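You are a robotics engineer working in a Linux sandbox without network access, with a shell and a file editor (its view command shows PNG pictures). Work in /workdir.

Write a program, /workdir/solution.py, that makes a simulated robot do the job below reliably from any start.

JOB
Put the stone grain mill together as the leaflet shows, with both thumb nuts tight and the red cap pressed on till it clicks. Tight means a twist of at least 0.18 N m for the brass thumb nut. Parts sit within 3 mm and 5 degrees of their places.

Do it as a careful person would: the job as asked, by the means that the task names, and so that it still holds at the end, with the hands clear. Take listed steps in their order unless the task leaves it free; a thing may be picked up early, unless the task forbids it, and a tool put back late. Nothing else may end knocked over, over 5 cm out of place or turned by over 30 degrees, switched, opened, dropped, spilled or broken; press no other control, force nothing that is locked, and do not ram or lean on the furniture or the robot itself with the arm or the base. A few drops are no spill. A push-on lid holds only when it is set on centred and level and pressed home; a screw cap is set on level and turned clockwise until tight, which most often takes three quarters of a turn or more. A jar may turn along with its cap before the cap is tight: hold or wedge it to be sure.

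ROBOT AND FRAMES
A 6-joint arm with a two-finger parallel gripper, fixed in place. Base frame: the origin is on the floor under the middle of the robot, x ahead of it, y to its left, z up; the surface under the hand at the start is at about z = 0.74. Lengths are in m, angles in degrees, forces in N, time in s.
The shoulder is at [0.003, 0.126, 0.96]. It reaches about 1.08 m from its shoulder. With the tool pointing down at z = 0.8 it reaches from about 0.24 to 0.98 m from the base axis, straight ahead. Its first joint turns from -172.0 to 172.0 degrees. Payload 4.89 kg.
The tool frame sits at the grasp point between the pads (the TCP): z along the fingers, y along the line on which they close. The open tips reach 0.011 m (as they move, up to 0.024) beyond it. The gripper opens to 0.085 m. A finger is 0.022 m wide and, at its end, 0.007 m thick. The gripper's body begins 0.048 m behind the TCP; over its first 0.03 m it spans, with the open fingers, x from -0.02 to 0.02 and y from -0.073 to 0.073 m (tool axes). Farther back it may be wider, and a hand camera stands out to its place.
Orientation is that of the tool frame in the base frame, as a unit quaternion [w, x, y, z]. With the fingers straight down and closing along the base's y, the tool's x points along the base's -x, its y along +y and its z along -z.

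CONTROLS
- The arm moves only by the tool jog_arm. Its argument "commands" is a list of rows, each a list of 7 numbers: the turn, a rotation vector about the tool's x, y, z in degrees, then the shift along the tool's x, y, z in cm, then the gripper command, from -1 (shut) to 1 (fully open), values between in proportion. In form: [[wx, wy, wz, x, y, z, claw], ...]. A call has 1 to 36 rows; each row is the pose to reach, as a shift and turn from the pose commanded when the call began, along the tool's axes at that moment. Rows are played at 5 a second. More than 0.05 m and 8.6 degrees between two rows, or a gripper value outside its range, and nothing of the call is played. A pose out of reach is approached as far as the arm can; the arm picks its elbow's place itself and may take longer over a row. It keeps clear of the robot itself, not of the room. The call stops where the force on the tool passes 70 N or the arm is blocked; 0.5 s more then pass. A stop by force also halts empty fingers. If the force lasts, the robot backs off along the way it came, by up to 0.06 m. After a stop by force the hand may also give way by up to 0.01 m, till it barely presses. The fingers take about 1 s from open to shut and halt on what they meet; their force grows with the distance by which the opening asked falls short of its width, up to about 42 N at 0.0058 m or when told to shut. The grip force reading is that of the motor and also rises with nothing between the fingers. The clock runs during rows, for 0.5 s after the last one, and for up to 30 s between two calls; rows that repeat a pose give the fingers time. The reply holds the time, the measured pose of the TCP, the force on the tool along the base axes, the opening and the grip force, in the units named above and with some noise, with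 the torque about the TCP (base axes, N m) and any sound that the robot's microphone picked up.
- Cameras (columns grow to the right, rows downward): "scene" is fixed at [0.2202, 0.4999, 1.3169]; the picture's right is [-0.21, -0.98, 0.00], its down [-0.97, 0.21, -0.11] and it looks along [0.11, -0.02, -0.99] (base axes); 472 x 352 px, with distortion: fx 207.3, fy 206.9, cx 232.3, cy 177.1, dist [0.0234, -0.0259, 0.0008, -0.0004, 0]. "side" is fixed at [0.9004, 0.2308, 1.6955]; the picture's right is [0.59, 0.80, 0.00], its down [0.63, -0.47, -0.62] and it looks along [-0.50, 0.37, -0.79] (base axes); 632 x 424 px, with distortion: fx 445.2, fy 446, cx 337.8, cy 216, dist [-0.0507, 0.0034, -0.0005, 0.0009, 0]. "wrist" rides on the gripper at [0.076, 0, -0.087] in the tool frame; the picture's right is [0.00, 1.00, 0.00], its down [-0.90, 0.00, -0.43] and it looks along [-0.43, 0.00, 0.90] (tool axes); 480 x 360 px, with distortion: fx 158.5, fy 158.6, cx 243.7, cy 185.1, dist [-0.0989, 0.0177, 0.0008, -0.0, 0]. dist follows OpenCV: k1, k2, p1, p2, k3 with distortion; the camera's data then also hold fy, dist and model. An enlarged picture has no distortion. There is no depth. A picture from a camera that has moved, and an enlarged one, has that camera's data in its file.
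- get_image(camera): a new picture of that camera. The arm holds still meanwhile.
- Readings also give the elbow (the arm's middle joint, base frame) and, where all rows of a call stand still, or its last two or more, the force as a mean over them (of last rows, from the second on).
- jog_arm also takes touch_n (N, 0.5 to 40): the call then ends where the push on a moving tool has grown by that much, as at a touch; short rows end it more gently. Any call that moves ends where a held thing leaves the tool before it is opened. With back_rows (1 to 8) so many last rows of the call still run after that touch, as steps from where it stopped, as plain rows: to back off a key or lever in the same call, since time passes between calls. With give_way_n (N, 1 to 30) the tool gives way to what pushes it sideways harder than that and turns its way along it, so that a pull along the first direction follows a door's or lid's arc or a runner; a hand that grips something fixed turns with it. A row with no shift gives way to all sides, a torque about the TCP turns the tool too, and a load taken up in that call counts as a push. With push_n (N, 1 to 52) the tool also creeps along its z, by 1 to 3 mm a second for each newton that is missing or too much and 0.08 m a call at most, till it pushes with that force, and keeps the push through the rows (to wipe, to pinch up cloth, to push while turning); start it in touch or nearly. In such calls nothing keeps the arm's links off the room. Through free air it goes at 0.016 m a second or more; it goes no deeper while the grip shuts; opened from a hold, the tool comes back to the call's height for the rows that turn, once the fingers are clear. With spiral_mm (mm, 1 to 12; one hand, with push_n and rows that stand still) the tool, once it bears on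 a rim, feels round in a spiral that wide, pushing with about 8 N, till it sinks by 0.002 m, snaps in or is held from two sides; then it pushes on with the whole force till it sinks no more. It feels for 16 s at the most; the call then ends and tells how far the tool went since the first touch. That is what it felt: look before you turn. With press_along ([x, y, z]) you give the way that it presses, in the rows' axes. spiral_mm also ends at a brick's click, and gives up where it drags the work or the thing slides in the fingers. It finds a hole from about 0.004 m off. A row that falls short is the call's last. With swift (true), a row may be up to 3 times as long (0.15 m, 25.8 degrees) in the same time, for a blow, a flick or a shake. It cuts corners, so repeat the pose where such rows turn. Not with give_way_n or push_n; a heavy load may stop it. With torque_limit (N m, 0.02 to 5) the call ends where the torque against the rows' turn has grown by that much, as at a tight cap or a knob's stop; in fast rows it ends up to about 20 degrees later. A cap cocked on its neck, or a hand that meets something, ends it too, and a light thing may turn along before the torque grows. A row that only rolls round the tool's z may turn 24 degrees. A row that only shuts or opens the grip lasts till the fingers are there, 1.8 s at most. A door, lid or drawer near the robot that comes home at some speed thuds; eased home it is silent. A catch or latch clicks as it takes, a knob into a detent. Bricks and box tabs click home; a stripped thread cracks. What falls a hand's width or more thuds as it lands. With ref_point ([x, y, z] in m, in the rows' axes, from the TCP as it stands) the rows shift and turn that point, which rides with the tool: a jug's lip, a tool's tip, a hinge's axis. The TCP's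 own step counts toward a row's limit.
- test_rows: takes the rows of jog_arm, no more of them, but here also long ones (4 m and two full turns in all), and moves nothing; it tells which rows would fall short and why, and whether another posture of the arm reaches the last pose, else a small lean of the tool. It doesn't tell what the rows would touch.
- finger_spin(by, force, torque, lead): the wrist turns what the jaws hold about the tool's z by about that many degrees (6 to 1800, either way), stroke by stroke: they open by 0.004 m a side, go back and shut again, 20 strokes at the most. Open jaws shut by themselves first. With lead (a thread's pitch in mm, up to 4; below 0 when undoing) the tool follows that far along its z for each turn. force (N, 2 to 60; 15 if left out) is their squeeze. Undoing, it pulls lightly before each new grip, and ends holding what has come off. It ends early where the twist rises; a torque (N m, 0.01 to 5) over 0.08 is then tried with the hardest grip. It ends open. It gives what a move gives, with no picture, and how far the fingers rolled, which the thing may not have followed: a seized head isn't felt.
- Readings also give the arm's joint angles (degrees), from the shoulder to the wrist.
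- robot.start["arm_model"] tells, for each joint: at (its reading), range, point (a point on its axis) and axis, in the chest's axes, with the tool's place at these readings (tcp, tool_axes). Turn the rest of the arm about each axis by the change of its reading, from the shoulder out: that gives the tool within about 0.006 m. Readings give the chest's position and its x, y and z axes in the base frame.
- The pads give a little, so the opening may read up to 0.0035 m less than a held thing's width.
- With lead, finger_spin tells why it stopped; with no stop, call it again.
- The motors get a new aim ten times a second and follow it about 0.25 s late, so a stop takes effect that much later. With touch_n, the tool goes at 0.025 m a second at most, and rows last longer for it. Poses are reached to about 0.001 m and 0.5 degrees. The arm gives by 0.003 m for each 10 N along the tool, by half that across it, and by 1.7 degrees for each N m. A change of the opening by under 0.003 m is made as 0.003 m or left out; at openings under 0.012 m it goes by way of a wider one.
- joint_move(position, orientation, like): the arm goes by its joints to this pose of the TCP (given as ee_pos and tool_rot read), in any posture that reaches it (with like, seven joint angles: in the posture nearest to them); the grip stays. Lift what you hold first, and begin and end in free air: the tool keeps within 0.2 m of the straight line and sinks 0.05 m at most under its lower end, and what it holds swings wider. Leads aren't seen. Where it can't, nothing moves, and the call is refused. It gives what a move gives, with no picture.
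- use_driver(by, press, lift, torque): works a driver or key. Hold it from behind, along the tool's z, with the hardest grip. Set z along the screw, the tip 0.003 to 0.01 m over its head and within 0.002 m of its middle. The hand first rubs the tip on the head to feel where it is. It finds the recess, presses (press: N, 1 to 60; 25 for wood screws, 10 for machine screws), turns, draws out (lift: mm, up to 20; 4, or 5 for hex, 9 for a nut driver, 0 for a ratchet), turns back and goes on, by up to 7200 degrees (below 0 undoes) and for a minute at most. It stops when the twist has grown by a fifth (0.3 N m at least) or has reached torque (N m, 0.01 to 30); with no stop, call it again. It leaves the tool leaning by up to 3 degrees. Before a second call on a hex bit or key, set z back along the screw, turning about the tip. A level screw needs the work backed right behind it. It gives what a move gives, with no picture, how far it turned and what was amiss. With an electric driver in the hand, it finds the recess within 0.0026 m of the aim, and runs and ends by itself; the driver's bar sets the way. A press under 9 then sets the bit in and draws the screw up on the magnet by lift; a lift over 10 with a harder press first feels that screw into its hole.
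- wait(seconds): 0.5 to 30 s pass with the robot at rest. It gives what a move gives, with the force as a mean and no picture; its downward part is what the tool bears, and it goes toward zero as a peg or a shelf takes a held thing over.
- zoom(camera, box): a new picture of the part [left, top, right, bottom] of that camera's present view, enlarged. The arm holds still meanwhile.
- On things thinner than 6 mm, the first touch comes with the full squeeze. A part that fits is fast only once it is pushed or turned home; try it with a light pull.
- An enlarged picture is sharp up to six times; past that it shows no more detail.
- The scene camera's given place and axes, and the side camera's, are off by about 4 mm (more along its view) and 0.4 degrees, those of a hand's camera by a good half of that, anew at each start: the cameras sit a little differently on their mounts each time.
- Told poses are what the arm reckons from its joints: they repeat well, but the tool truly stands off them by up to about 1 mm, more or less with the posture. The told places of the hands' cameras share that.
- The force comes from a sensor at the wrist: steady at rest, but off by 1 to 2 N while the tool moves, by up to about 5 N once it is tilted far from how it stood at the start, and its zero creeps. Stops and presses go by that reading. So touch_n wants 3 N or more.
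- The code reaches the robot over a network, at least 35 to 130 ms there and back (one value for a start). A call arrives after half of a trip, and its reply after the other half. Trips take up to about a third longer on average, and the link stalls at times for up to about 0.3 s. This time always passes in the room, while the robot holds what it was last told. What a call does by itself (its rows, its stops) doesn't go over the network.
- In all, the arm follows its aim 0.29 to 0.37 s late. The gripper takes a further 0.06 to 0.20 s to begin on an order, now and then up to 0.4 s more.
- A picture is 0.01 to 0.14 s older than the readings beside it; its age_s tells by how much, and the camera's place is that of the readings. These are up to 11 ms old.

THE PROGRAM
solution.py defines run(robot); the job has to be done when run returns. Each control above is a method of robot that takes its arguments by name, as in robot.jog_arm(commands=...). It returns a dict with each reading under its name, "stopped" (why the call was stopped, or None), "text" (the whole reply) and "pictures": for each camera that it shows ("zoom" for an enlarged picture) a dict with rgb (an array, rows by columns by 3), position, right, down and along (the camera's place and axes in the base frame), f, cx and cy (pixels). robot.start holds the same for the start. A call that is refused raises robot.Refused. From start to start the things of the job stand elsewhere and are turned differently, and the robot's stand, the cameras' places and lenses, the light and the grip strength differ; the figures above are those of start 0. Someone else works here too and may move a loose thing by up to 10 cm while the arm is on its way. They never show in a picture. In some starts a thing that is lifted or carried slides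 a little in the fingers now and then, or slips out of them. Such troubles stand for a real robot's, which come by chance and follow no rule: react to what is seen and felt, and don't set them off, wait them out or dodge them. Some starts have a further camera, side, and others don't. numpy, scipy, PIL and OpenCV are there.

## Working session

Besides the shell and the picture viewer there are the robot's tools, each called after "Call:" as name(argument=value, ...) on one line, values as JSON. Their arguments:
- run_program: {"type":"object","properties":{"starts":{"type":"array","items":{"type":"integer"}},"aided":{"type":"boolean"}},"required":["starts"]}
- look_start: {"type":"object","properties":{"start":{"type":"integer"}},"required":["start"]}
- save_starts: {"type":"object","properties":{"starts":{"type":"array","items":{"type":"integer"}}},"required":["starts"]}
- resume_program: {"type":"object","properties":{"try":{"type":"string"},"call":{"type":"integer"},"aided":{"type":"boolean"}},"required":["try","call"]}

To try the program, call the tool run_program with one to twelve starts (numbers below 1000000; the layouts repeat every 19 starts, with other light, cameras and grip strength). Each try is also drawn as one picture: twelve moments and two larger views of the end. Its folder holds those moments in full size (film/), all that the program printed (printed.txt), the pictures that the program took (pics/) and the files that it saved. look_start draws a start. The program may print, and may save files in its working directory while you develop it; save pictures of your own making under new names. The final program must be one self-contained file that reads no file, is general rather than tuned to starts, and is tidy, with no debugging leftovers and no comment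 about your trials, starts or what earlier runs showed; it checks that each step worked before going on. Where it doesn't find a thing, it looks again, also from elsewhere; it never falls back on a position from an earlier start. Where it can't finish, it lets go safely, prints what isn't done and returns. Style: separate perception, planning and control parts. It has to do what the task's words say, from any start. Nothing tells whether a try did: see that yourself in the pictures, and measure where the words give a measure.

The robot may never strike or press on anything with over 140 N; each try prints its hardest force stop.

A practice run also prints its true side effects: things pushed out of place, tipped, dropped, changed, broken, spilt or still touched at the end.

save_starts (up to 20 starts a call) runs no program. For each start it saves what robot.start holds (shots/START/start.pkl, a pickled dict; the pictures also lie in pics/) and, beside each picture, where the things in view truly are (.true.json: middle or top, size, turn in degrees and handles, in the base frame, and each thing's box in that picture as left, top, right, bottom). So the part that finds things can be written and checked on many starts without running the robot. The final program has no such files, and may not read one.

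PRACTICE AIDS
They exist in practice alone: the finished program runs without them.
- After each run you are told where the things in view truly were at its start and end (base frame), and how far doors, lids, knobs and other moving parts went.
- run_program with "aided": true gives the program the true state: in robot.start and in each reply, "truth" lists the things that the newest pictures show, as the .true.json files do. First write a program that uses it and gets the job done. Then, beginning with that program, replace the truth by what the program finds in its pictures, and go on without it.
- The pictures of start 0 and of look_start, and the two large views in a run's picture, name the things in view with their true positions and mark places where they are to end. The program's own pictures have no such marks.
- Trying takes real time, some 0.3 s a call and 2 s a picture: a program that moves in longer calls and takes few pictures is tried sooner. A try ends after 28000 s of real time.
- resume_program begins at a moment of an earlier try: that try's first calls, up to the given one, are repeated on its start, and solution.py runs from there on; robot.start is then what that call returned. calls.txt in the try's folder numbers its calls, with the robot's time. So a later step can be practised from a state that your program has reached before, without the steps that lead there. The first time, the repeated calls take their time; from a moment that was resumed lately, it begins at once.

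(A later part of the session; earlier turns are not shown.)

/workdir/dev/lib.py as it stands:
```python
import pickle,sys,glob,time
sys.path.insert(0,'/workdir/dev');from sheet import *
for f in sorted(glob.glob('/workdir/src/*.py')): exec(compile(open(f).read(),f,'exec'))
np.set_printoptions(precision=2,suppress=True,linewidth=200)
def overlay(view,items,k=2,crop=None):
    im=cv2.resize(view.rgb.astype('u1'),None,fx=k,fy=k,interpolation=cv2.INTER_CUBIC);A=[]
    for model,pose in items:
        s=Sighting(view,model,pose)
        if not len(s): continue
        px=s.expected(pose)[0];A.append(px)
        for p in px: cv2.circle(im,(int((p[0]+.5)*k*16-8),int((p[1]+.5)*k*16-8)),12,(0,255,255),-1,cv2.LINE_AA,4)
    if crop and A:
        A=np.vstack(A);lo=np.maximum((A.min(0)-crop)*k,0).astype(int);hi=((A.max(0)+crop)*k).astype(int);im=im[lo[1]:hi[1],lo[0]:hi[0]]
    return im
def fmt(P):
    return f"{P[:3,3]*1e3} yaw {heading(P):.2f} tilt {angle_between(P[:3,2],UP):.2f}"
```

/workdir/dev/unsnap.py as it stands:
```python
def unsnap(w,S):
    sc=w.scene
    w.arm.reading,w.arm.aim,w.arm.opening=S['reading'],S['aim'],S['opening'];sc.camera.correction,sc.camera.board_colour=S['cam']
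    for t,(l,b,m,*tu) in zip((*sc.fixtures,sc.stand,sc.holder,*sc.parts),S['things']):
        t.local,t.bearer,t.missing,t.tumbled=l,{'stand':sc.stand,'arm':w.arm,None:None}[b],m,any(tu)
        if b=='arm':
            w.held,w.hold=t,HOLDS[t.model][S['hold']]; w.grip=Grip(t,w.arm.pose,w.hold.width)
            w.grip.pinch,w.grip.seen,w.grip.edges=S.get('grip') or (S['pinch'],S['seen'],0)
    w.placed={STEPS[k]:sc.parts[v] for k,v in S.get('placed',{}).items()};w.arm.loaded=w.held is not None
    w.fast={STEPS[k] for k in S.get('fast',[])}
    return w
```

Call:
run_program(starts=[139,140,141,142,143,144,145,147,149,150,152,169], aided=true)

```text
start 139: the program ran to its end; ended at 1672 s after 715 calls; force stops 0; side effects: none; picture: runs/035_start139/film.png
truly, at the start (base frame, m): beech mill stand middle [0.553, 0.512, 0.851], turned 65.0 degrees; bronze bush middle [0.467, 0.285, 0.765], turned 15.0 degrees; flat-sided bed stone middle [0.175, 0.455, 0.762], turned 0.0 degrees; steel spindle middle [0.192, 0.57, 0.84], turned 0.0 degrees; white spacer ring middle [0.159, 0.334, 0.756], turned 46.0 degrees; round runner stone middle [0.29, 0.455, 0.768], turned 0.0 degrees; beech casing middle [0.72, 0.545, 0.781], turned 0.0 degrees; copper hopper middle [0.905, 0.539, 0.778], turned -22.0 degrees; dark bridge bar middle [0.911, 0.431, 0.758], turned -177.0 degrees; black crank middle [0.329, 0.573, 0.787], turned 95.0 degrees; flour catcher middle [0.581, 0.324, 0.77], turned 41.0 degrees; black sleeve middle [0.833, 0.334, 0.777], turned 51.0 degrees; black sleeve middle [0.882, 0.29, 0.777], turned -54.0 degrees; brass thumb nut middle [0.79, 0.318, 0.759], turned 79.0 degrees; brass thumb nut middle [0.802, 0.56, 0.759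], turned -85.0 degrees; red spindle cap middle [0.386, 0.434, 0.759], turned 36.0 degrees
truly, at the end (base frame, m): beech mill stand middle [0.548, 0.514, 0.851], turned 65.0 degrees; bronze bush middle [0.548, 0.513, 0.813], turned 4.0 degrees; flat-sided bed stone middle [0.548, 0.514, 0.824], turned -115.0 degrees; steel spindle middle [0.548, 0.513, 0.89], turned -24.0 degrees; white spacer ring middle [0.548, 0.514, 0.83], turned 81.0 degrees; round runner stone middle [0.547, 0.513, 0.851], turned -115.0 degrees; beech casing middle [0.548, 0.514, 0.843], turned 152.0 degrees; copper hopper middle [0.547, 0.514, 0.892], turned -3.0 degrees; dark bridge bar middle [0.548, 0.514, 0.93], turned -115.0 degrees; black crank middle [0.566, 0.556, 0.969], turned 66.0 degrees; flour catcher middle [0.579, 0.499, 0.778], turned 65.0 degrees; black sleeve middle [0.577, 0.575, 0.899], turned 40.0 degrees; black sleeve middle [0.52, 0.452, 0.899], turned -56.0 degrees; brass thumb nut middle [0.577, 0.575, 0.943], turned 57.0 degrees; brass thumb nut middle [0.52, 0.452, 0.943], turned -114.0 degrees; red spindle cap middle [0.548, 0.514, 0.973], turned 38.0 degrees
!!! SETBACK the flour catcher doesn't go in #79
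!!! SETBACK the flour catcher doesn't go in #98
END real 1401 s, cpu 125, sim 1672 s, calls 715

start 140: the program ran to its end; ended at 1562 s after 645 calls; force stops 0; side effects: none; picture: runs/035_start140/film.png
truly, at the start (base frame, m): beech mill stand middle [0.282, 0.584, 0.851], turned -172.0 degrees; bronze bush middle [0.266, 0.353, 0.765], turned 30.0 degrees; flat-sided bed stone middle [0.058, 0.327, 0.762], turned -163.0 degrees; steel spindle middle [-0.008, 0.57, 0.84], turned 0.0 degrees; white spacer ring middle [-0.025, 0.351, 0.756], turned 173.0 degrees; round runner stone middle [0.09, 0.455, 0.768], turned 0.0 degrees; beech casing middle [0.488, 0.55, 0.781], turned -179.0 degrees; copper hopper middle [0.614, 0.57, 0.778], turned -178.0 degrees; dark bridge bar middle [0.642, 0.368, 0.758], turned 80.0 degrees; black crank middle [0.094, 0.57, 0.789], turned 0.0 degrees; flour catcher middle [0.185, 0.345, 0.77], turned 0.0 degrees; black sleeve middle [0.573, 0.304, 0.777], turned 178.0 degrees; black sleeve middle [0.312, 0.401, 0.777], turned -127.0 degrees; brass thumb nut middle [0.361, 0.317, 0.759], turned -92.0 degrees; brass thumb nut middle [0.712, 0.427, 0.759], turned -35.0 degrees; red spindle cap middle [0.456, 0.464, 0.759], turned 82.0 degrees
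truly, at the end (base frame, m): beech mill stand middle [0.282, 0.584, 0.851], turned -172.0 degrees; bronze bush middle [0.283, 0.584, 0.813], turned 29.0 degrees; flat-sided bed stone middle [0.282, 0.584, 0.824], turned -171.0 degrees; steel spindle middle [0.282, 0.584, 0.89], turned 7.0 degrees; white spacer ring middle [0.282, 0.584, 0.83], turned 30.0 degrees; round runner stone middle [0.283, 0.584, 0.851], turned 7.0 degrees; beech casing middle [0.282, 0.584, 0.843], turned -175.0 degrees; copper hopper middle [0.283, 0.584, 0.892], turned 179.0 degrees; dark bridge bar middle [0.282, 0.584, 0.93], turned 9.0 degrees; black crank middle [0.236, 0.579, 0.969], turned -173.0 degrees; flour catcher middle [0.277, 0.617, 0.778], turned -172.0 degrees; black sleeve middle [0.214, 0.574, 0.899], turned 170.0 degrees; black sleeve middle [0.349, 0.593, 0.899], turned -127.0 degrees; brass thumb nut middle [0.215, 0.574, 0.943], turned -117.0 degrees; brass thumb nut middle [0.35, 0.594, 0.943], turned -69.0 degrees; red spindle cap middle [0.281, 0.584, 0.973], turned 83.0 degrees
END real 1277 s, cpu 123, sim 1562 s, calls 645

start 141: the program ran to its end; ended at 1757 s after 780 calls; force stops 0; side effects: none; picture: runs/035_start141/film.png
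truly, at the start (base frame, m): beech mill stand middle [0.361, 0.621, 0.851], turned 86.0 degrees; bronze bush middle [0.393, 0.42, 0.765], turned 4.0 degrees; flat-sided bed stone middle [-0.025, 0.555, 0.762], turned 0.0 degrees; steel spindle middle [-0.008, 0.67, 0.84], turned 0.0 degrees; white spacer ring middle [0.003, 0.45, 0.756], turned -13.0 degrees; round runner stone middle [0.09, 0.555, 0.768], turned 0.0 degrees; beech casing middle [0.52, 0.645, 0.781], turned 0.0 degrees; copper hopper middle [0.692, 0.662, 0.778], turned 142.0 degrees; dark bridge bar middle [0.59, 0.535, 0.758], turned 0.0 degrees; black crank middle [0.187, 0.634, 0.764], turned 102.0 degrees; flour catcher middle [0.276, 0.397, 0.77], turned -72.0 degrees; black sleeve middle [0.614, 0.386, 0.777], turned -161.0 degrees; black sleeve middle [0.706, 0.507, 0.777], turned -134.0 degrees; brass thumb nut middle [0.289, 0.494, 0.759], turned -156.0 degrees; brass thumb nut middle [0.487, 0.452, 0.759], turned -60.0 degrees; red spindle cap middle [0.43, 0.475, 0.759], turned -67.0 degrees
truly, at the end (base frame, m): beech mill stand middle [0.361, 0.621, 0.851], turned 86.0 degrees; bronze bush middle [0.361, 0.621, 0.813], turned 9.0 degrees; flat-sided bed stone middle [0.361, 0.621, 0.824], turned -94.0 degrees; steel spindle middle [0.361, 0.621, 0.89], turned -6.0 degrees; white spacer ring middle [0.361, 0.621, 0.83], turned 11.0 degrees; round runner stone middle [0.36, 0.622, 0.851], turned -96.0 degrees; beech casing middle [0.362, 0.621, 0.843], turned -12.0 degrees; copper hopper middle [0.362, 0.621, 0.892], turned 144.0 degrees; dark bridge bar middle [0.361, 0.621, 0.93], turned 86.0 degrees; black crank middle [0.365, 0.667, 0.969], turned 84.0 degrees; flour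 catcher middle [0.395, 0.618, 0.778], turned 86.0 degrees; black sleeve middle [0.365, 0.688, 0.899], turned -160.0 degrees; black sleeve middle [0.356, 0.553, 0.899], turned -137.0 degrees; brass thumb nut middle [0.366, 0.689, 0.943], turned 179.0 degrees; brass thumb nut middle [0.356, 0.553, 0.943], turned -94.0 degrees; red spindle cap middle [0.361, 0.622, 0.973], turned -71.0 degrees
!!! SETBACK the flour catcher doesn't go in #88
!!! SETBACK the flour catcher doesn't go in #107
!!! SETBACK things aren't where they were #185
END real 1383 s, cpu 133, sim 1757 s, calls 780

start 142: the program ran to its end; ended at 441 s after 200 calls; force stops 0; side effects: none; picture: runs/035_start142/film.png
truly, at the start (base frame, m): beech mill stand middle [0.355, 0.72, 0.851], turned -94.0 degrees; bronze bush middle [0.368, 0.587, 0.765], turned -102.0 degrees; flat-sided bed stone middle [0.025, 0.655, 0.762], turned 0.0 degrees; steel spindle middle [0.042, 0.77, 0.84], turned 0.0 degrees; white spacer ring middle [0.024, 0.552, 0.756], turned 80.0 degrees; round runner stone middle [0.14, 0.655, 0.768], turned 0.0 degrees; beech casing middle [0.57, 0.745, 0.781], turned 0.0 degrees; copper hopper middle [0.759, 0.748, 0.778], turned -115.0 degrees; dark bridge bar middle [0.58, 0.503, 0.758], turned 179.0 degrees; black crank middle [0.144, 0.77, 0.789], turned 0.0 degrees; flour catcher middle [0.235, 0.507, 0.77], turned -121.0 degrees; black sleeve middle [0.475, 0.773, 0.777], turned -44.0 degrees; black sleeve middle [0.424, 0.59, 0.777], turned -68.0 degrees; brass thumb nut middle [0.727, 0.585, 0.759], turned -151.0 degrees; brass thumb nut middle [0.409, 0.505, 0.759], turned -168.0 degrees; red spindle cap middle [0.611, 0.623, 0.759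], turned -174.0 degrees
truly, at the end (base frame, m): beech mill stand middle [0.397, 0.711, 0.851], turned -93.0 degrees; bronze bush middle [0.397, 0.711, 0.813], turned 4.0 degrees; flat-sided bed stone middle [0.025, 0.655, 0.762], turned 0.0 degrees; steel spindle middle [0.042, 0.77, 0.84], turned 0.0 degrees; white spacer ring middle [0.024, 0.552, 0.756], turned 80.0 degrees; round runner stone middle [0.14, 0.655, 0.768], turned 0.0 degrees; beech casing middle [0.57, 0.745, 0.781], turned 0.0 degrees; copper hopper middle [0.759, 0.748, 0.778], turned -115.0 degrees; dark bridge bar middle [0.58, 0.503, 0.758], turned 179.0 degrees; black crank middle [0.144, 0.77, 0.789], turned 0.0 degrees; flour catcher middle [0.364, 0.713, 0.778], turned -93.0 degrees; black sleeve middle [0.48, 0.772, 0.777], turned -41.0 degrees; black sleeve middle [0.424, 0.59, 0.777], turned -68.0 degrees; brass thumb nut middle [0.727, 0.585, 0.759], turned -151.0 degrees; brass thumb nut middle [0.409, 0.505, 0.759], turned -168.0 degrees; red spindle cap middle [0.611, 0.623, 0.759], turned -174.0 degrees
!!! SETBACK the arm was stopped on its way: stopped in row 1: the force on the tool changed by as much as was asked; the commanded pose now lies on the row's line, as far along as the tool got #163
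!!! SETBACK the arm was stopped on its way: stopped in row 2: the force on the tool changed by as much as was asked; the commanded pose now lies on the row's line, as far along as the tool got #168
!!! SETBACK the arm was stopped on its way: stopped in row 2: the force on the tool changed by as much as was asked; the commanded pose now lies on the row's line, as far along as the tool got #173
!!! SETBACK the arm was stopped on its way: stopped in row 2: the force on the tool changed by as much as was asked; the commanded pose now lies on the row's line, as far along as the tool got #178
!!! SETBACK the arm was stopped on its way: stopped in row 2: the force on the tool changed by as much as was asked; the commanded pose now lies on the row's line, as far along as the tool got #183
!!! SETBACK the arm was stopped on its way: stopped in row 2: the force on the tool changed by as much as was asked; the commanded pose now lies on the row's line, as far along as the tool got #188
!!! SETBACK the arm was stopped on its way: stopped in row 2: the force on the tool changed by as much as was asked; the commanded pose now lies on the row's line, as far along as the tool got #193
Not done: bed stone, spindle, white ring, runner stone, casing, hopper, sleeve, sleeve, bridge bar, thumb nut, thumb nut, crank, red cap; the arm was stopped on its way: stopped in row 2: the force on the tool changed by as much as was asked; the commanded pose now lies on the row's line, as far along as the tool got.
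!!! SETBACK the arm was stopped on its way: stopped in row 2: the force on the tool changed by as much as was asked; the commanded pose now lies on the row's line, as far along as the tool got #198
END real 474 s, cpu 66, sim 441 s, calls 200

start 143: the program ran to its end; ended at 2299 s after 842 calls; force stops 0; side effects: none; picture: runs/035_start143/film.png
truly, at the start (base frame, m): beech mill stand middle [0.503, 0.733, 0.851], turned 11.0 degrees; bronze bush middle [0.337, 0.721, 0.765], turned 174.0 degrees; flat-sided bed stone middle [0.125, 0.655, 0.762], turned 0.0 degrees; steel spindle middle [0.142, 0.77, 0.84], turned 0.0 degrees; white spacer ring middle [0.098, 0.533, 0.756], turned 57.0 degrees; round runner stone middle [0.24, 0.655, 0.768], turned 0.0 degrees; beech casing middle [0.688, 0.748, 0.781], turned 12.0 degrees; copper hopper middle [0.854, 0.695, 0.778], turned -95.0 degrees; dark bridge bar middle [0.705, 0.659, 0.758], turned -178.0 degrees; black crank middle [0.244, 0.77, 0.789], turned 0.0 degrees; flour catcher middle [0.367, 0.501, 0.77], turned 23.0 degrees; black sleeve middle [0.847, 0.489, 0.777], turned -15.0 degrees; black sleeve middle [0.412, 0.609, 0.777], turned 138.0 degrees; brass thumb nut middle [0.586, 0.487, 0.759], turned -78.0 degrees; brass thumb nut middle [0.671, 0.508, 0.759], turned -6.0 degrees; red spindle cap middle [0.523, 0.516, 0.759], turned 84.0 degrees
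truly, at the end (base frame, m): beech mill stand middle [0.48, 0.701, 0.851], turned 3.0 degrees; bronze bush middle [0.48, 0.701, 0.813], turned -153.0 degrees; flat-sided bed stone middle [0.48, 0.701, 0.824], turned 4.0 degrees; steel spindle middle [0.48, 0.702, 0.89], turned 2.0 degrees; white spacer ring middle [0.48, 0.701, 0.83], turned 13.0 degrees; round runner stone middle [0.48, 0.701, 0.851], turned 2.0 degrees; beech casing middle [0.48, 0.702, 0.843], turned 20.0 degrees; copper hopper middle [0.481, 0.702, 0.892], turned -43.0 degrees; dark bridge bar middle [0.48, 0.702, 0.93], turned -177.0 degrees; black crank middle [0.527, 0.704, 0.969], turned 2.0 degrees; flour catcher middle [0.482, 0.667, 0.778], turned 3.0 degrees; black sleeve middle [0.412, 0.697, 0.899], turned 109.0 degrees; black sleeve middle [0.548, 0.705, 0.899], turned 133.0 degrees; brass thumb nut middle [0.548, 0.705, 0.943], turned -98.0 degrees; brass thumb nut middle [0.412, 0.697, 0.943], turned -48.0 degrees; red spindle cap middle [0.481, 0.702, 0.973], turned 88.0 degrees
!!! SETBACK the flour catcher isn't where it was #113
!!! SETBACK the thumb nut doesn't go home #738
END real 1883 s, cpu 133, sim 2299 s, calls 842

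start 144: the program ran to its end; ended at 1612 s after 676 calls; force stops 0; side effects: none; picture: runs/035_start144/film.png
truly, at the start (base frame, m): beech mill stand middle [0.405, 0.65, 0.851], turned 178.0 degrees; bronze bush middle [0.589, 0.56, 0.765], turned -56.0 degrees; flat-sided bed stone middle [0.096, 0.484, 0.762], turned 170.0 degrees; steel spindle middle [0.142, 0.72, 0.84], turned 0.0 degrees; white spacer ring middle [0.17, 0.493, 0.756], turned 97.0 degrees; round runner stone middle [0.24, 0.605, 0.768], turned 0.0 degrees; beech casing middle [0.603, 0.464, 0.781], turned -102.0 degrees; copper hopper middle [0.844, 0.694, 0.778], turned 129.0 degrees; dark bridge bar middle [0.74, 0.585, 0.758], turned 0.0 degrees; black crank middle [0.425, 0.526, 0.764], turned -167.0 degrees; flour catcher middle [0.338, 0.441, 0.77], turned -89.0 degrees; black sleeve middle [0.851, 0.462, 0.777], turned -98.0 degrees; black sleeve middle [0.473, 0.436, 0.777], turned 165.0 degrees; brass thumb nut middle [0.645, 0.682, 0.759], turned 39.0 degrees; brass thumb nut middle [0.62, 0.607, 0.759], turned 179.0 degrees; red spindle cap middle [0.421, 0.462, 0.759], turned -153.0 degrees
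truly, at the end (base frame, m): beech mill stand middle [0.405, 0.65, 0.851], turned 178.0 degrees; bronze bush middle [0.405, 0.649, 0.813], turned -42.0 degrees; flat-sided bed stone middle [0.405, 0.65, 0.824], turned 177.0 degrees; steel spindle middle [0.405, 0.65, 0.89], turned -1.0 degrees; white spacer ring middle [0.406, 0.649, 0.83], turned 55.0 degrees; round runner stone middle [0.406, 0.649, 0.851], turned -2.0 degrees; beech casing middle [0.405, 0.649, 0.843], turned -101.0 degrees; copper hopper middle [0.406, 0.649, 0.892], turned 171.0 degrees; dark bridge bar middle [0.405, 0.65, 0.93], turned -2.0 degrees; black crank middle [0.359, 0.651, 0.969], turned 179.0 degrees; flour catcher middle [0.407, 0.685, 0.778], turned 178.0 degrees; black sleeve middle [0.473, 0.647, 0.899], turned -101.0 degrees; black sleeve middle [0.337, 0.652, 0.899], turned 170.0 degrees; brass thumb nut middle [0.473, 0.647, 0.943], turned 2.0 degrees; brass thumb nut middle [0.337, 0.652, 0.943], turned 153.0 degrees; red spindle cap middle [0.405, 0.65, 0.973], turned -154.0 degrees
!!! SETBACK the bed stone isn't where it was #130
END real 1310 s, cpu 122, sim 1612 s, calls 676

start 145: the program ran to its end; ended at 1891 s after 836 calls; force stops 0; side effects: none; picture: runs/035_start145/film.png
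truly, at the start (base frame, m): beech mill stand middle [0.267, 0.788, 0.851], turned -4.0 degrees; bronze bush middle [0.378, 0.648, 0.765], turned 164.0 degrees; flat-sided bed stone middle [-0.025, 0.655, 0.762], turned 0.0 degrees; steel spindle middle [-0.008, 0.77, 0.84], turned 0.0 degrees; white spacer ring middle [-0.009, 0.536, 0.756], turned -106.0 degrees; round runner stone middle [0.09, 0.655, 0.768], turned 0.0 degrees; beech casing middle [0.532, 0.726, 0.781], turned 111.0 degrees; copper hopper middle [0.692, 0.715, 0.778], turned 148.0 degrees; dark bridge bar middle [0.509, 0.56, 0.758], turned -65.0 degrees; black crank middle [0.169, 0.62, 0.764], turned -94.0 degrees; flour catcher middle [0.266, 0.559, 0.77], turned -176.0 degrees; black sleeve middle [0.38, 0.496, 0.777], turned 137.0 degrees; black sleeve middle [0.349, 0.596, 0.777], turned 77.0 degrees; brass thumb nut middle [0.636, 0.524, 0.759], turned 49.0 degrees; brass thumb nut middle [0.686, 0.557, 0.759], turned -1.0 degrees; red spindle cap middle [0.317, 0.653, 0.759], turned 145.0 degrees
truly, at the end (base frame, m): beech mill stand middle [0.267, 0.788, 0.851], turned -4.0 degrees; bronze bush middle [0.268, 0.788, 0.813], turned 151.0 degrees; flat-sided bed stone middle [0.268, 0.788, 0.824], turned -4.0 degrees; steel spindle middle [0.268, 0.788, 0.89], turned -5.0 degrees; white spacer ring middle [0.268, 0.788, 0.83], turned -49.0 degrees; round runner stone middle [0.267, 0.789, 0.851], turned 174.0 degrees; beech casing middle [0.268, 0.787, 0.843], turned 112.0 degrees; copper hopper middle [0.269, 0.787, 0.892], turned 151.0 degrees; dark bridge bar middle [0.267, 0.789, 0.93], turned 176.0 degrees; black crank middle [0.313, 0.784, 0.969], turned -5.0 degrees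; flour catcher middle [0.265, 0.753, 0.778], turned -4.0 degrees; black sleeve middle [0.2, 0.792, 0.899], turned 142.0 degrees; black sleeve middle [0.334, 0.783, 0.899], turned 81.0 degrees; brass thumb nut middle [0.335, 0.783, 0.943], turned 22.0 degrees; brass thumb nut middle [0.2, 0.793, 0.943], turned -37.0 degrees; red spindle cap middle [0.268, 0.789, 0.973], turned 141.0 degrees
!!! SETBACK there is no room to take the crank #625
!!! SETBACK there is no room to take the crank #663
!!! SETBACK there is no room to take the crank #701
END real 1453 s, cpu 125, sim 1891 s, calls 836

start 147: the program ran to its end; ended at 1717 s after 745 calls; force stops 0; side effects: none; picture: runs/035_start147/film.png
truly, at the start (base frame, m): beech mill stand middle [0.272, 0.708, 0.851], turned 13.0 degrees; bronze bush middle [0.337, 0.474, 0.765], turned -60.0 degrees; flat-sided bed stone middle [-0.025, 0.605, 0.762], turned 0.0 degrees; steel spindle middle [-0.008, 0.72, 0.84], turned 0.0 degrees; white spacer ring middle [0.055, 0.483, 0.756], turned -23.0 degrees; round runner stone middle [0.09, 0.605, 0.768], turned 0.0 degrees; beech casing middle [0.52, 0.695, 0.781], turned 0.0 degrees; copper hopper middle [0.714, 0.72, 0.778], turned 14.0 degrees; dark bridge bar middle [0.626, 0.597, 0.758], turned -14.0 degrees; black crank middle [0.094, 0.72, 0.789], turned 0.0 degrees; flour catcher middle [0.267, 0.544, 0.77], turned -93.0 degrees; black sleeve middle [0.184, 0.46, 0.777], turned -151.0 degrees; black sleeve middle [0.443, 0.564, 0.777], turned -103.0 degrees; brass thumb nut middle [0.602, 0.67, 0.759], turned 28.0 degrees; brass thumb nut middle [0.697, 0.507, 0.759], turned 10.0 degrees; red spindle cap middle [0.431, 0.46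, 0.759], turned 110.0 degrees
truly, at the end (base frame, m): beech mill stand middle [0.273, 0.708, 0.851], turned 13.0 degrees; bronze bush middle [0.273, 0.708, 0.813], turned -63.0 degrees; flat-sided bed stone middle [0.274, 0.708, 0.824], turned 14.0 degrees; steel spindle middle [0.273, 0.708, 0.89], turned 16.0 degrees; white spacer ring middle [0.273, 0.708, 0.83], turned 175.0 degrees; round runner stone middle [0.273, 0.708, 0.851], turned -164.0 degrees; beech casing middle [0.274, 0.709, 0.843], turned -5.0 degrees; copper hopper middle [0.274, 0.71, 0.892], turned 32.0 degrees; dark bridge bar middle [0.273, 0.708, 0.93], turned 13.0 degrees; black crank middle [0.318, 0.721, 0.969], turned 16.0 degrees; flour catcher middle [0.281, 0.675, 0.778], turned 13.0 degrees; black sleeve middle [0.34, 0.724, 0.899], turned -150.0 degrees; black sleeve middle [0.207, 0.693, 0.899], turned -97.0 degrees; brass thumb nut middle [0.207, 0.693, 0.943], turned 2.0 degrees; brass thumb nut middle [0.339, 0.724, 0.943], turned -12.0 degrees; red spindle cap middle [0.274, 0.708, 0.973], turned 107.0 degrees
!!! SETBACK the part has slipped out of the fingers #423
END real 1460 s, cpu 133, sim 1717 s, calls 745

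start 149: the program ran to its end; ended at 1979 s after 843 calls; force stops 0; side effects: none; picture: runs/035_start149/film.png
truly, at the start (base frame, m): beech mill stand middle [0.38, 0.62, 0.851], turned 0.0 degrees; bronze bush middle [0.235, 0.539, 0.765], turned 76.0 degrees; flat-sided bed stone middle [0.025, 0.555, 0.762], turned 0.0 degrees; steel spindle middle [0.042, 0.67, 0.84], turned 0.0 degrees; white spacer ring middle [0.13, 0.44, 0.756], turned 0.0 degrees; round runner stone middle [0.14, 0.555, 0.768], turned 0.0 degrees; beech casing middle [0.57, 0.645, 0.781], turned 0.0 degrees; copper hopper middle [0.715, 0.645, 0.778], turned 0.0 degrees; dark bridge bar middle [0.626, 0.56, 0.758], turned -175.0 degrees; black crank middle [0.144, 0.67, 0.789], turned 0.0 degrees; flour catcher middle [0.364, 0.446, 0.77], turned -112.0 degrees; black sleeve middle [0.516, 0.477, 0.777], turned -28.0 degrees; black sleeve middle [0.26, 0.498, 0.777], turned 100.0 degrees; brass thumb nut middle [0.674, 0.472, 0.759], turned 95.0 degrees; brass thumb nut middle [0.468, 0.513, 0.759], turned 131.0 degrees; red spindle cap middle [0.642, 0.404, 0.759], turned 25.0 degrees
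truly, at the end (base frame, m): beech mill stand middle [0.38, 0.62, 0.851], turned 0.0 degrees; bronze bush middle [0.381, 0.62, 0.813], turned 61.0 degrees; flat-sided bed stone middle [0.38, 0.62, 0.824], turned -1.0 degrees; steel spindle middle [0.381, 0.62, 0.89], turned -1.0 degrees; white spacer ring middle [0.381, 0.62, 0.83], turned -163.0 degrees; round runner stone middle [0.381, 0.619, 0.851], turned -1.0 degrees; beech casing middle [0.38, 0.619, 0.843], turned 3.0 degrees; copper hopper middle [0.38, 0.618, 0.892], turned -164.0 degrees; dark bridge bar middle [0.381, 0.62, 0.93], turned -180.0 degrees; black crank middle [0.428, 0.619, 0.969], turned -1.0 degrees; flour catcher middle [0.381, 0.585, 0.778], turned 0.0 degrees; black sleeve middle [0.313, 0.62, 0.899], turned -21.0 degrees; black sleeve middle [0.449, 0.62, 0.899], turned 102.0 degrees; brass thumb nut middle [0.448, 0.62, 0.943], turned 69.0 degrees; brass thumb nut middle [0.312, 0.62, 0.943], turned 88.0 degrees; red spindle cap middle [0.382, 0.62, 0.973], turned 32.0 degrees
!!! SETBACK the part has slipped out of the fingers #137
!!! SETBACK the part has slipped out of the fingers #167
!!! SETBACK things aren't where they were #379
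!!! SETBACK things aren't where they were #494
!!! SETBACK the part has slipped out of the fingers #628
!!! SETBACK there is no room to take the thumb nut #647
!!! SETBACK the part has slipped out of the fingers #801
END real 1499 s, cpu 212, sim 1979 s, calls 843

start 150: the program ran to its end; ended at 1847 s after 747 calls; force stops 0; side effects: none; picture: runs/035_start150/film.png
truly, at the start (base frame, m): beech mill stand middle [0.26, 0.634, 0.851], turned -179.0 degrees; bronze bush middle [0.341, 0.469, 0.765], turned 19.0 degrees; flat-sided bed stone middle [-0.025, 0.605, 0.762], turned 0.0 degrees; steel spindle middle [-0.008, 0.72, 0.84], turned 0.0 degrees; white spacer ring middle [0.022, 0.482, 0.756], turned -78.0 degrees; round runner stone middle [0.09, 0.605, 0.768], turned 0.0 degrees; beech casing middle [0.52, 0.695, 0.781], turned 0.0 degrees; copper hopper middle [0.685, 0.729, 0.778], turned 5.0 degrees; dark bridge bar middle [0.59, 0.585, 0.758], turned 0.0 degrees; black crank middle [0.094, 0.72, 0.789], turned 0.0 degrees; flour catcher middle [0.185, 0.495, 0.77], turned 0.0 degrees; black sleeve middle [0.462, 0.546, 0.777], turned -71.0 degrees; black sleeve middle [0.245, 0.483, 0.777], turned -122.0 degrees; brass thumb nut middle [0.494, 0.502, 0.759], turned 115.0 degrees; brass thumb nut middle [0.635, 0.456, 0.759], turned 57.0 degrees; red spindle cap middle [0.375, 0.692, 0.759], turned 87.0 degrees
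truly, at the end (base frame, m): beech mill stand middle [0.26, 0.634, 0.851], turned -179.0 degrees; bronze bush middle [0.26, 0.634, 0.813], turned 20.0 degrees; flat-sided bed stone middle [0.26, 0.634, 0.824], turned 0.0 degrees; steel spindle middle [0.26, 0.633, 0.89], turned 1.0 degrees; white spacer ring middle [0.26, 0.634, 0.83], turned -164.0 degrees; round runner stone middle [0.261, 0.634, 0.851], turned -178.0 degrees; beech casing middle [0.261, 0.635, 0.843], turned 4.0 degrees; copper hopper middle [0.262, 0.635, 0.892], turned 3.0 degrees; dark bridge bar middle [0.261, 0.633, 0.93], turned 1.0 degrees; black crank middle [0.214, 0.632, 0.969], turned -179.0 degrees; flour catcher middle [0.259, 0.668, 0.778], turned -179.0 degrees; black sleeve middle [0.328, 0.634, 0.899], turned -67.0 degrees; black sleeve middle [0.192, 0.633, 0.899], turned -125.0 degrees; brass thumb nut middle [0.328, 0.635, 0.943], turned 91.0 degrees; brass thumb nut middle [0.192, 0.633, 0.943], turned 44.0 degrees; red spindle cap middle [0.26, 0.633, 0.973], turned 94.0 degrees
!!! SETBACK the flour catcher doesn't go in #92
!!! SETBACK the flour catcher doesn't go in #110
END real 1517 s, cpu 132, sim 1847 s, calls 747

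start 152: the program ran to its end; ended at 2247 s after 758 calls; force stops 0; side effects: none; picture: runs/035_start152/film.png
truly, at the start (base frame, m): beech mill stand middle [0.369, 0.494, 0.851], turned 177.0 degrees; bronze bush middle [0.223, 0.62, 0.765], turned -113.0 degrees; flat-sided bed stone middle [-0.025, 0.505, 0.762], turned 0.0 degrees; steel spindle middle [-0.008, 0.62, 0.84], turned 0.0 degrees; white spacer ring middle [0.017, 0.368, 0.756], turned 167.0 degrees; round runner stone middle [0.09, 0.505, 0.768], turned 0.0 degrees; beech casing middle [0.52, 0.595, 0.781], turned 0.0 degrees; copper hopper middle [0.691, 0.593, 0.778], turned -80.0 degrees; dark bridge bar middle [0.547, 0.341, 0.758], turned 179.0 degrees; black crank middle [0.094, 0.62, 0.789], turned 0.0 degrees; flour catcher middle [0.216, 0.361, 0.77], turned 179.0 degrees; black sleeve middle [0.308, 0.382, 0.777], turned 83.0 degrees; black sleeve middle [0.388, 0.593, 0.777], turned 47.0 degrees; brass thumb nut middle [0.351, 0.353, 0.759], turned 159.0 degrees; brass thumb nut middle [0.604, 0.499, 0.759], turned 165.0 degrees; red spindle cap middle [0.511, 0.4, 0.759], turned -58.0 degrees
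truly, at the end (base frame, m): beech mill stand middle [0.369, 0.494, 0.851], turned 176.0 degrees; bronze bush middle [0.37, 0.494, 0.813], turned -109.0 degrees; flat-sided bed stone middle [0.369, 0.494, 0.824], turned -4.0 degrees; steel spindle middle [0.37, 0.494, 0.89], turned -6.0 degrees; white spacer ring middle [0.369, 0.493, 0.83], turned 21.0 degrees; round runner stone middle [0.37, 0.494, 0.851], turned -5.0 degrees; beech casing middle [0.369, 0.494, 0.843], turned 3.0 degrees; copper hopper middle [0.369, 0.494, 0.892], turned -78.0 degrees; dark bridge bar middle [0.37, 0.494, 0.93], turned 176.0 degrees; black crank middle [0.324, 0.498, 0.969], turned 174.0 degrees; flour catcher middle [0.371, 0.528, 0.778], turned 176.0 degrees; black sleeve middle [0.301, 0.497, 0.899], turned 83.0 degrees; black sleeve middle [0.437, 0.489, 0.899], turned 38.0 degrees; brass thumb nut middle [0.301, 0.498, 0.943], turned 125.0 degrees; brass thumb nut middle [0.437, 0.49, 0.943], turned 132.0 degrees; red spindle cap middle [0.369, 0.494, 0.973], turned -58.0 degrees
!!! SETBACK the thumb nut doesn't go home #587
END real 1791 s, cpu 135, sim 2247 s, calls 758

start 169: the program ran to its end; ended at 1808 s after 749 calls; force stops 0; side effects: none; picture: runs/035_start169/film.png
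truly, at the start (base frame, m): beech mill stand middle [0.26, 0.634, 0.851], turned -179.0 degrees; bronze bush middle [0.341, 0.469, 0.765], turned 19.0 degrees; flat-sided bed stone middle [-0.025, 0.605, 0.762], turned 0.0 degrees; steel spindle middle [-0.008, 0.72, 0.84], turned 0.0 degrees; white spacer ring middle [0.022, 0.482, 0.756], turned -78.0 degrees; round runner stone middle [0.09, 0.605, 0.768], turned 0.0 degrees; beech casing middle [0.52, 0.695, 0.781], turned 0.0 degrees; copper hopper middle [0.685, 0.729, 0.778], turned 5.0 degrees; dark bridge bar middle [0.59, 0.585, 0.758], turned 0.0 degrees; black crank middle [0.094, 0.72, 0.789], turned 0.0 degrees; flour catcher middle [0.185, 0.495, 0.77], turned 0.0 degrees; black sleeve middle [0.462, 0.546, 0.777], turned -71.0 degrees; black sleeve middle [0.245, 0.483, 0.777], turned -122.0 degrees; brass thumb nut middle [0.494, 0.502, 0.759], turned 115.0 degrees; brass thumb nut middle [0.635, 0.456, 0.759], turned 57.0 degrees; red spindle cap middle [0.375, 0.692, 0.759], turned 87.0 degrees
truly, at the end (base frame, m): beech mill stand middle [0.26, 0.634, 0.851], turned -179.0 degrees; bronze bush middle [0.26, 0.634, 0.813], turned 20.0 degrees; flat-sided bed stone middle [0.26, 0.634, 0.824], turned 0.0 degrees; steel spindle middle [0.26, 0.634, 0.89], turned 2.0 degrees; white spacer ring middle [0.261, 0.633, 0.83], turned 117.0 degrees; round runner stone middle [0.26, 0.633, 0.851], turned 3.0 degrees; beech casing middle [0.26, 0.635, 0.843], turned -5.0 degrees; copper hopper middle [0.26, 0.635, 0.892], turned 3.0 degrees; dark bridge bar middle [0.26, 0.634, 0.93], turned 1.0 degrees; black crank middle [0.214, 0.632, 0.969], turned -178.0 degrees; flour catcher middle [0.26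, 0.668, 0.778], turned -179.0 degrees; black sleeve middle [0.191, 0.633, 0.899], turned -65.0 degrees; black sleeve middle [0.327, 0.635, 0.899], turned -127.0 degrees; brass thumb nut middle [0.328, 0.635, 0.943], turned 91.0 degrees; brass thumb nut middle [0.192, 0.633, 0.943], turned 37.0 degrees; red spindle cap middle [0.26, 0.634, 0.973], turned 84.0 degrees
!!! SETBACK the flour catcher doesn't go in #84
!!! SETBACK the flour catcher doesn't go in #101
!!! SETBACK the flour catcher doesn't go in #141
END real 1424 s, cpu 130, sim 1808 s, calls 749
```

```bash
cd /workdir; grep -n "" runs/035_start142/log.txt | sed -n '60,112p' | cut -c1-250; python3 dev/dbg.py 035_start142 150-200
```

```text
60:!!! SETBACK the arm was stopped on its way: stopped in row 1: the force on the tool changed by as much as was asked; the commanded pose now lies on the row's line, as far along as the tool got #163
61:do ['bed stone'] #164 t=379
62:    #168 jog_ar [10] touch at F=[-0.3  1.4  1.1] T=[-0.09 -0.04  0.02] w=85.2 
63:!!! SETBACK the arm was stopped on its way: stopped in row 2: the force on the tool changed by as much as was asked; the commanded pose now lies on the row's line, as far along as the tool got #168
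64:do ['bed stone'] #169 t=387
65:    #173 jog_ar [10] touch at F=[-1.   1.1  1.2] T=[-0.02 -0.07  0.01] w=85.2 
66:!!! SETBACK the arm was stopped on its way: stopped in row 2: the force on the tool changed by as much as was asked; the commanded pose now lies on the row's line, as far along as the tool got #173
67:do ['bed stone'] #174 t=396
68:    #178 jog_ar [10] touch at F=[-0.2  1.   2. ] T=[ 0.   -0.07  0.06] w=85.2 
69:!!! SETBACK the arm was stopped on its way: stopped in row 2: the force on the tool changed by as much as was asked; the commanded pose now lies on the row's line, as far along as the tool got #178
70:do ['bed stone'] #179 t=404
71:    #183 jog_ar [10] touch at F=[0.2 1.  2.3] T=[-0.04  0.07  0.01] w=85.2 
72:!!! SETBACK the arm was stopped on its way: stopped in row 2: the force on the tool changed by as much as was asked; the commanded pose now lies on the row's line, as far along as the tool got #183
73:do ['bed stone'] #184 t=412
74:    #188 jog_ar [10] touch at F=[-0.3  1.   1.2] T=[-0.01 -0.06  0.03] w=85.2 
75:!!! SETBACK the arm was stopped on its way: stopped in row 2: the force on the tool changed by as much as was asked; the commanded pose now lies on the row's line, as far along as the tool got #188
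76:do ['bed stone'] #189 t=421
77:    #193 jog_ar [10] touch at F=[-0.4  0.3  2.1] T=[-0.1   0.01 -0.01] w=85.6 
78:!!! SETBACK the arm was stopped on its way: stopped in row 2: the force on the tool changed by as much as was asked; the commanded pose now lies on the row's line, as far along as the tool got #193
79:do ['bed stone'] #194 t=430
80:    #198 jog_ar [10] touch at F=[ 0.2 -0.6  2.8] T=[0.05 0.01 0.02] w=85.6 
81:Not done: bed stone, spindle, white ring, runner stone, casing, hopper, sleeve, sleeve, bridge bar, thumb nut, thumb nut, crank, red cap; the arm was stopped on its way: stopped in row 2: the force on the tool changed by as much as was asked; the 
82:!!! SETBACK the arm was stopped on its way: stopped in row 2: the force on the tool changed by as much as was asked; the commanded pose now lies on the row's line, as far along as the tool got #198
83:END real 474 s, cpu 66, sim 441 s, calls 200
```

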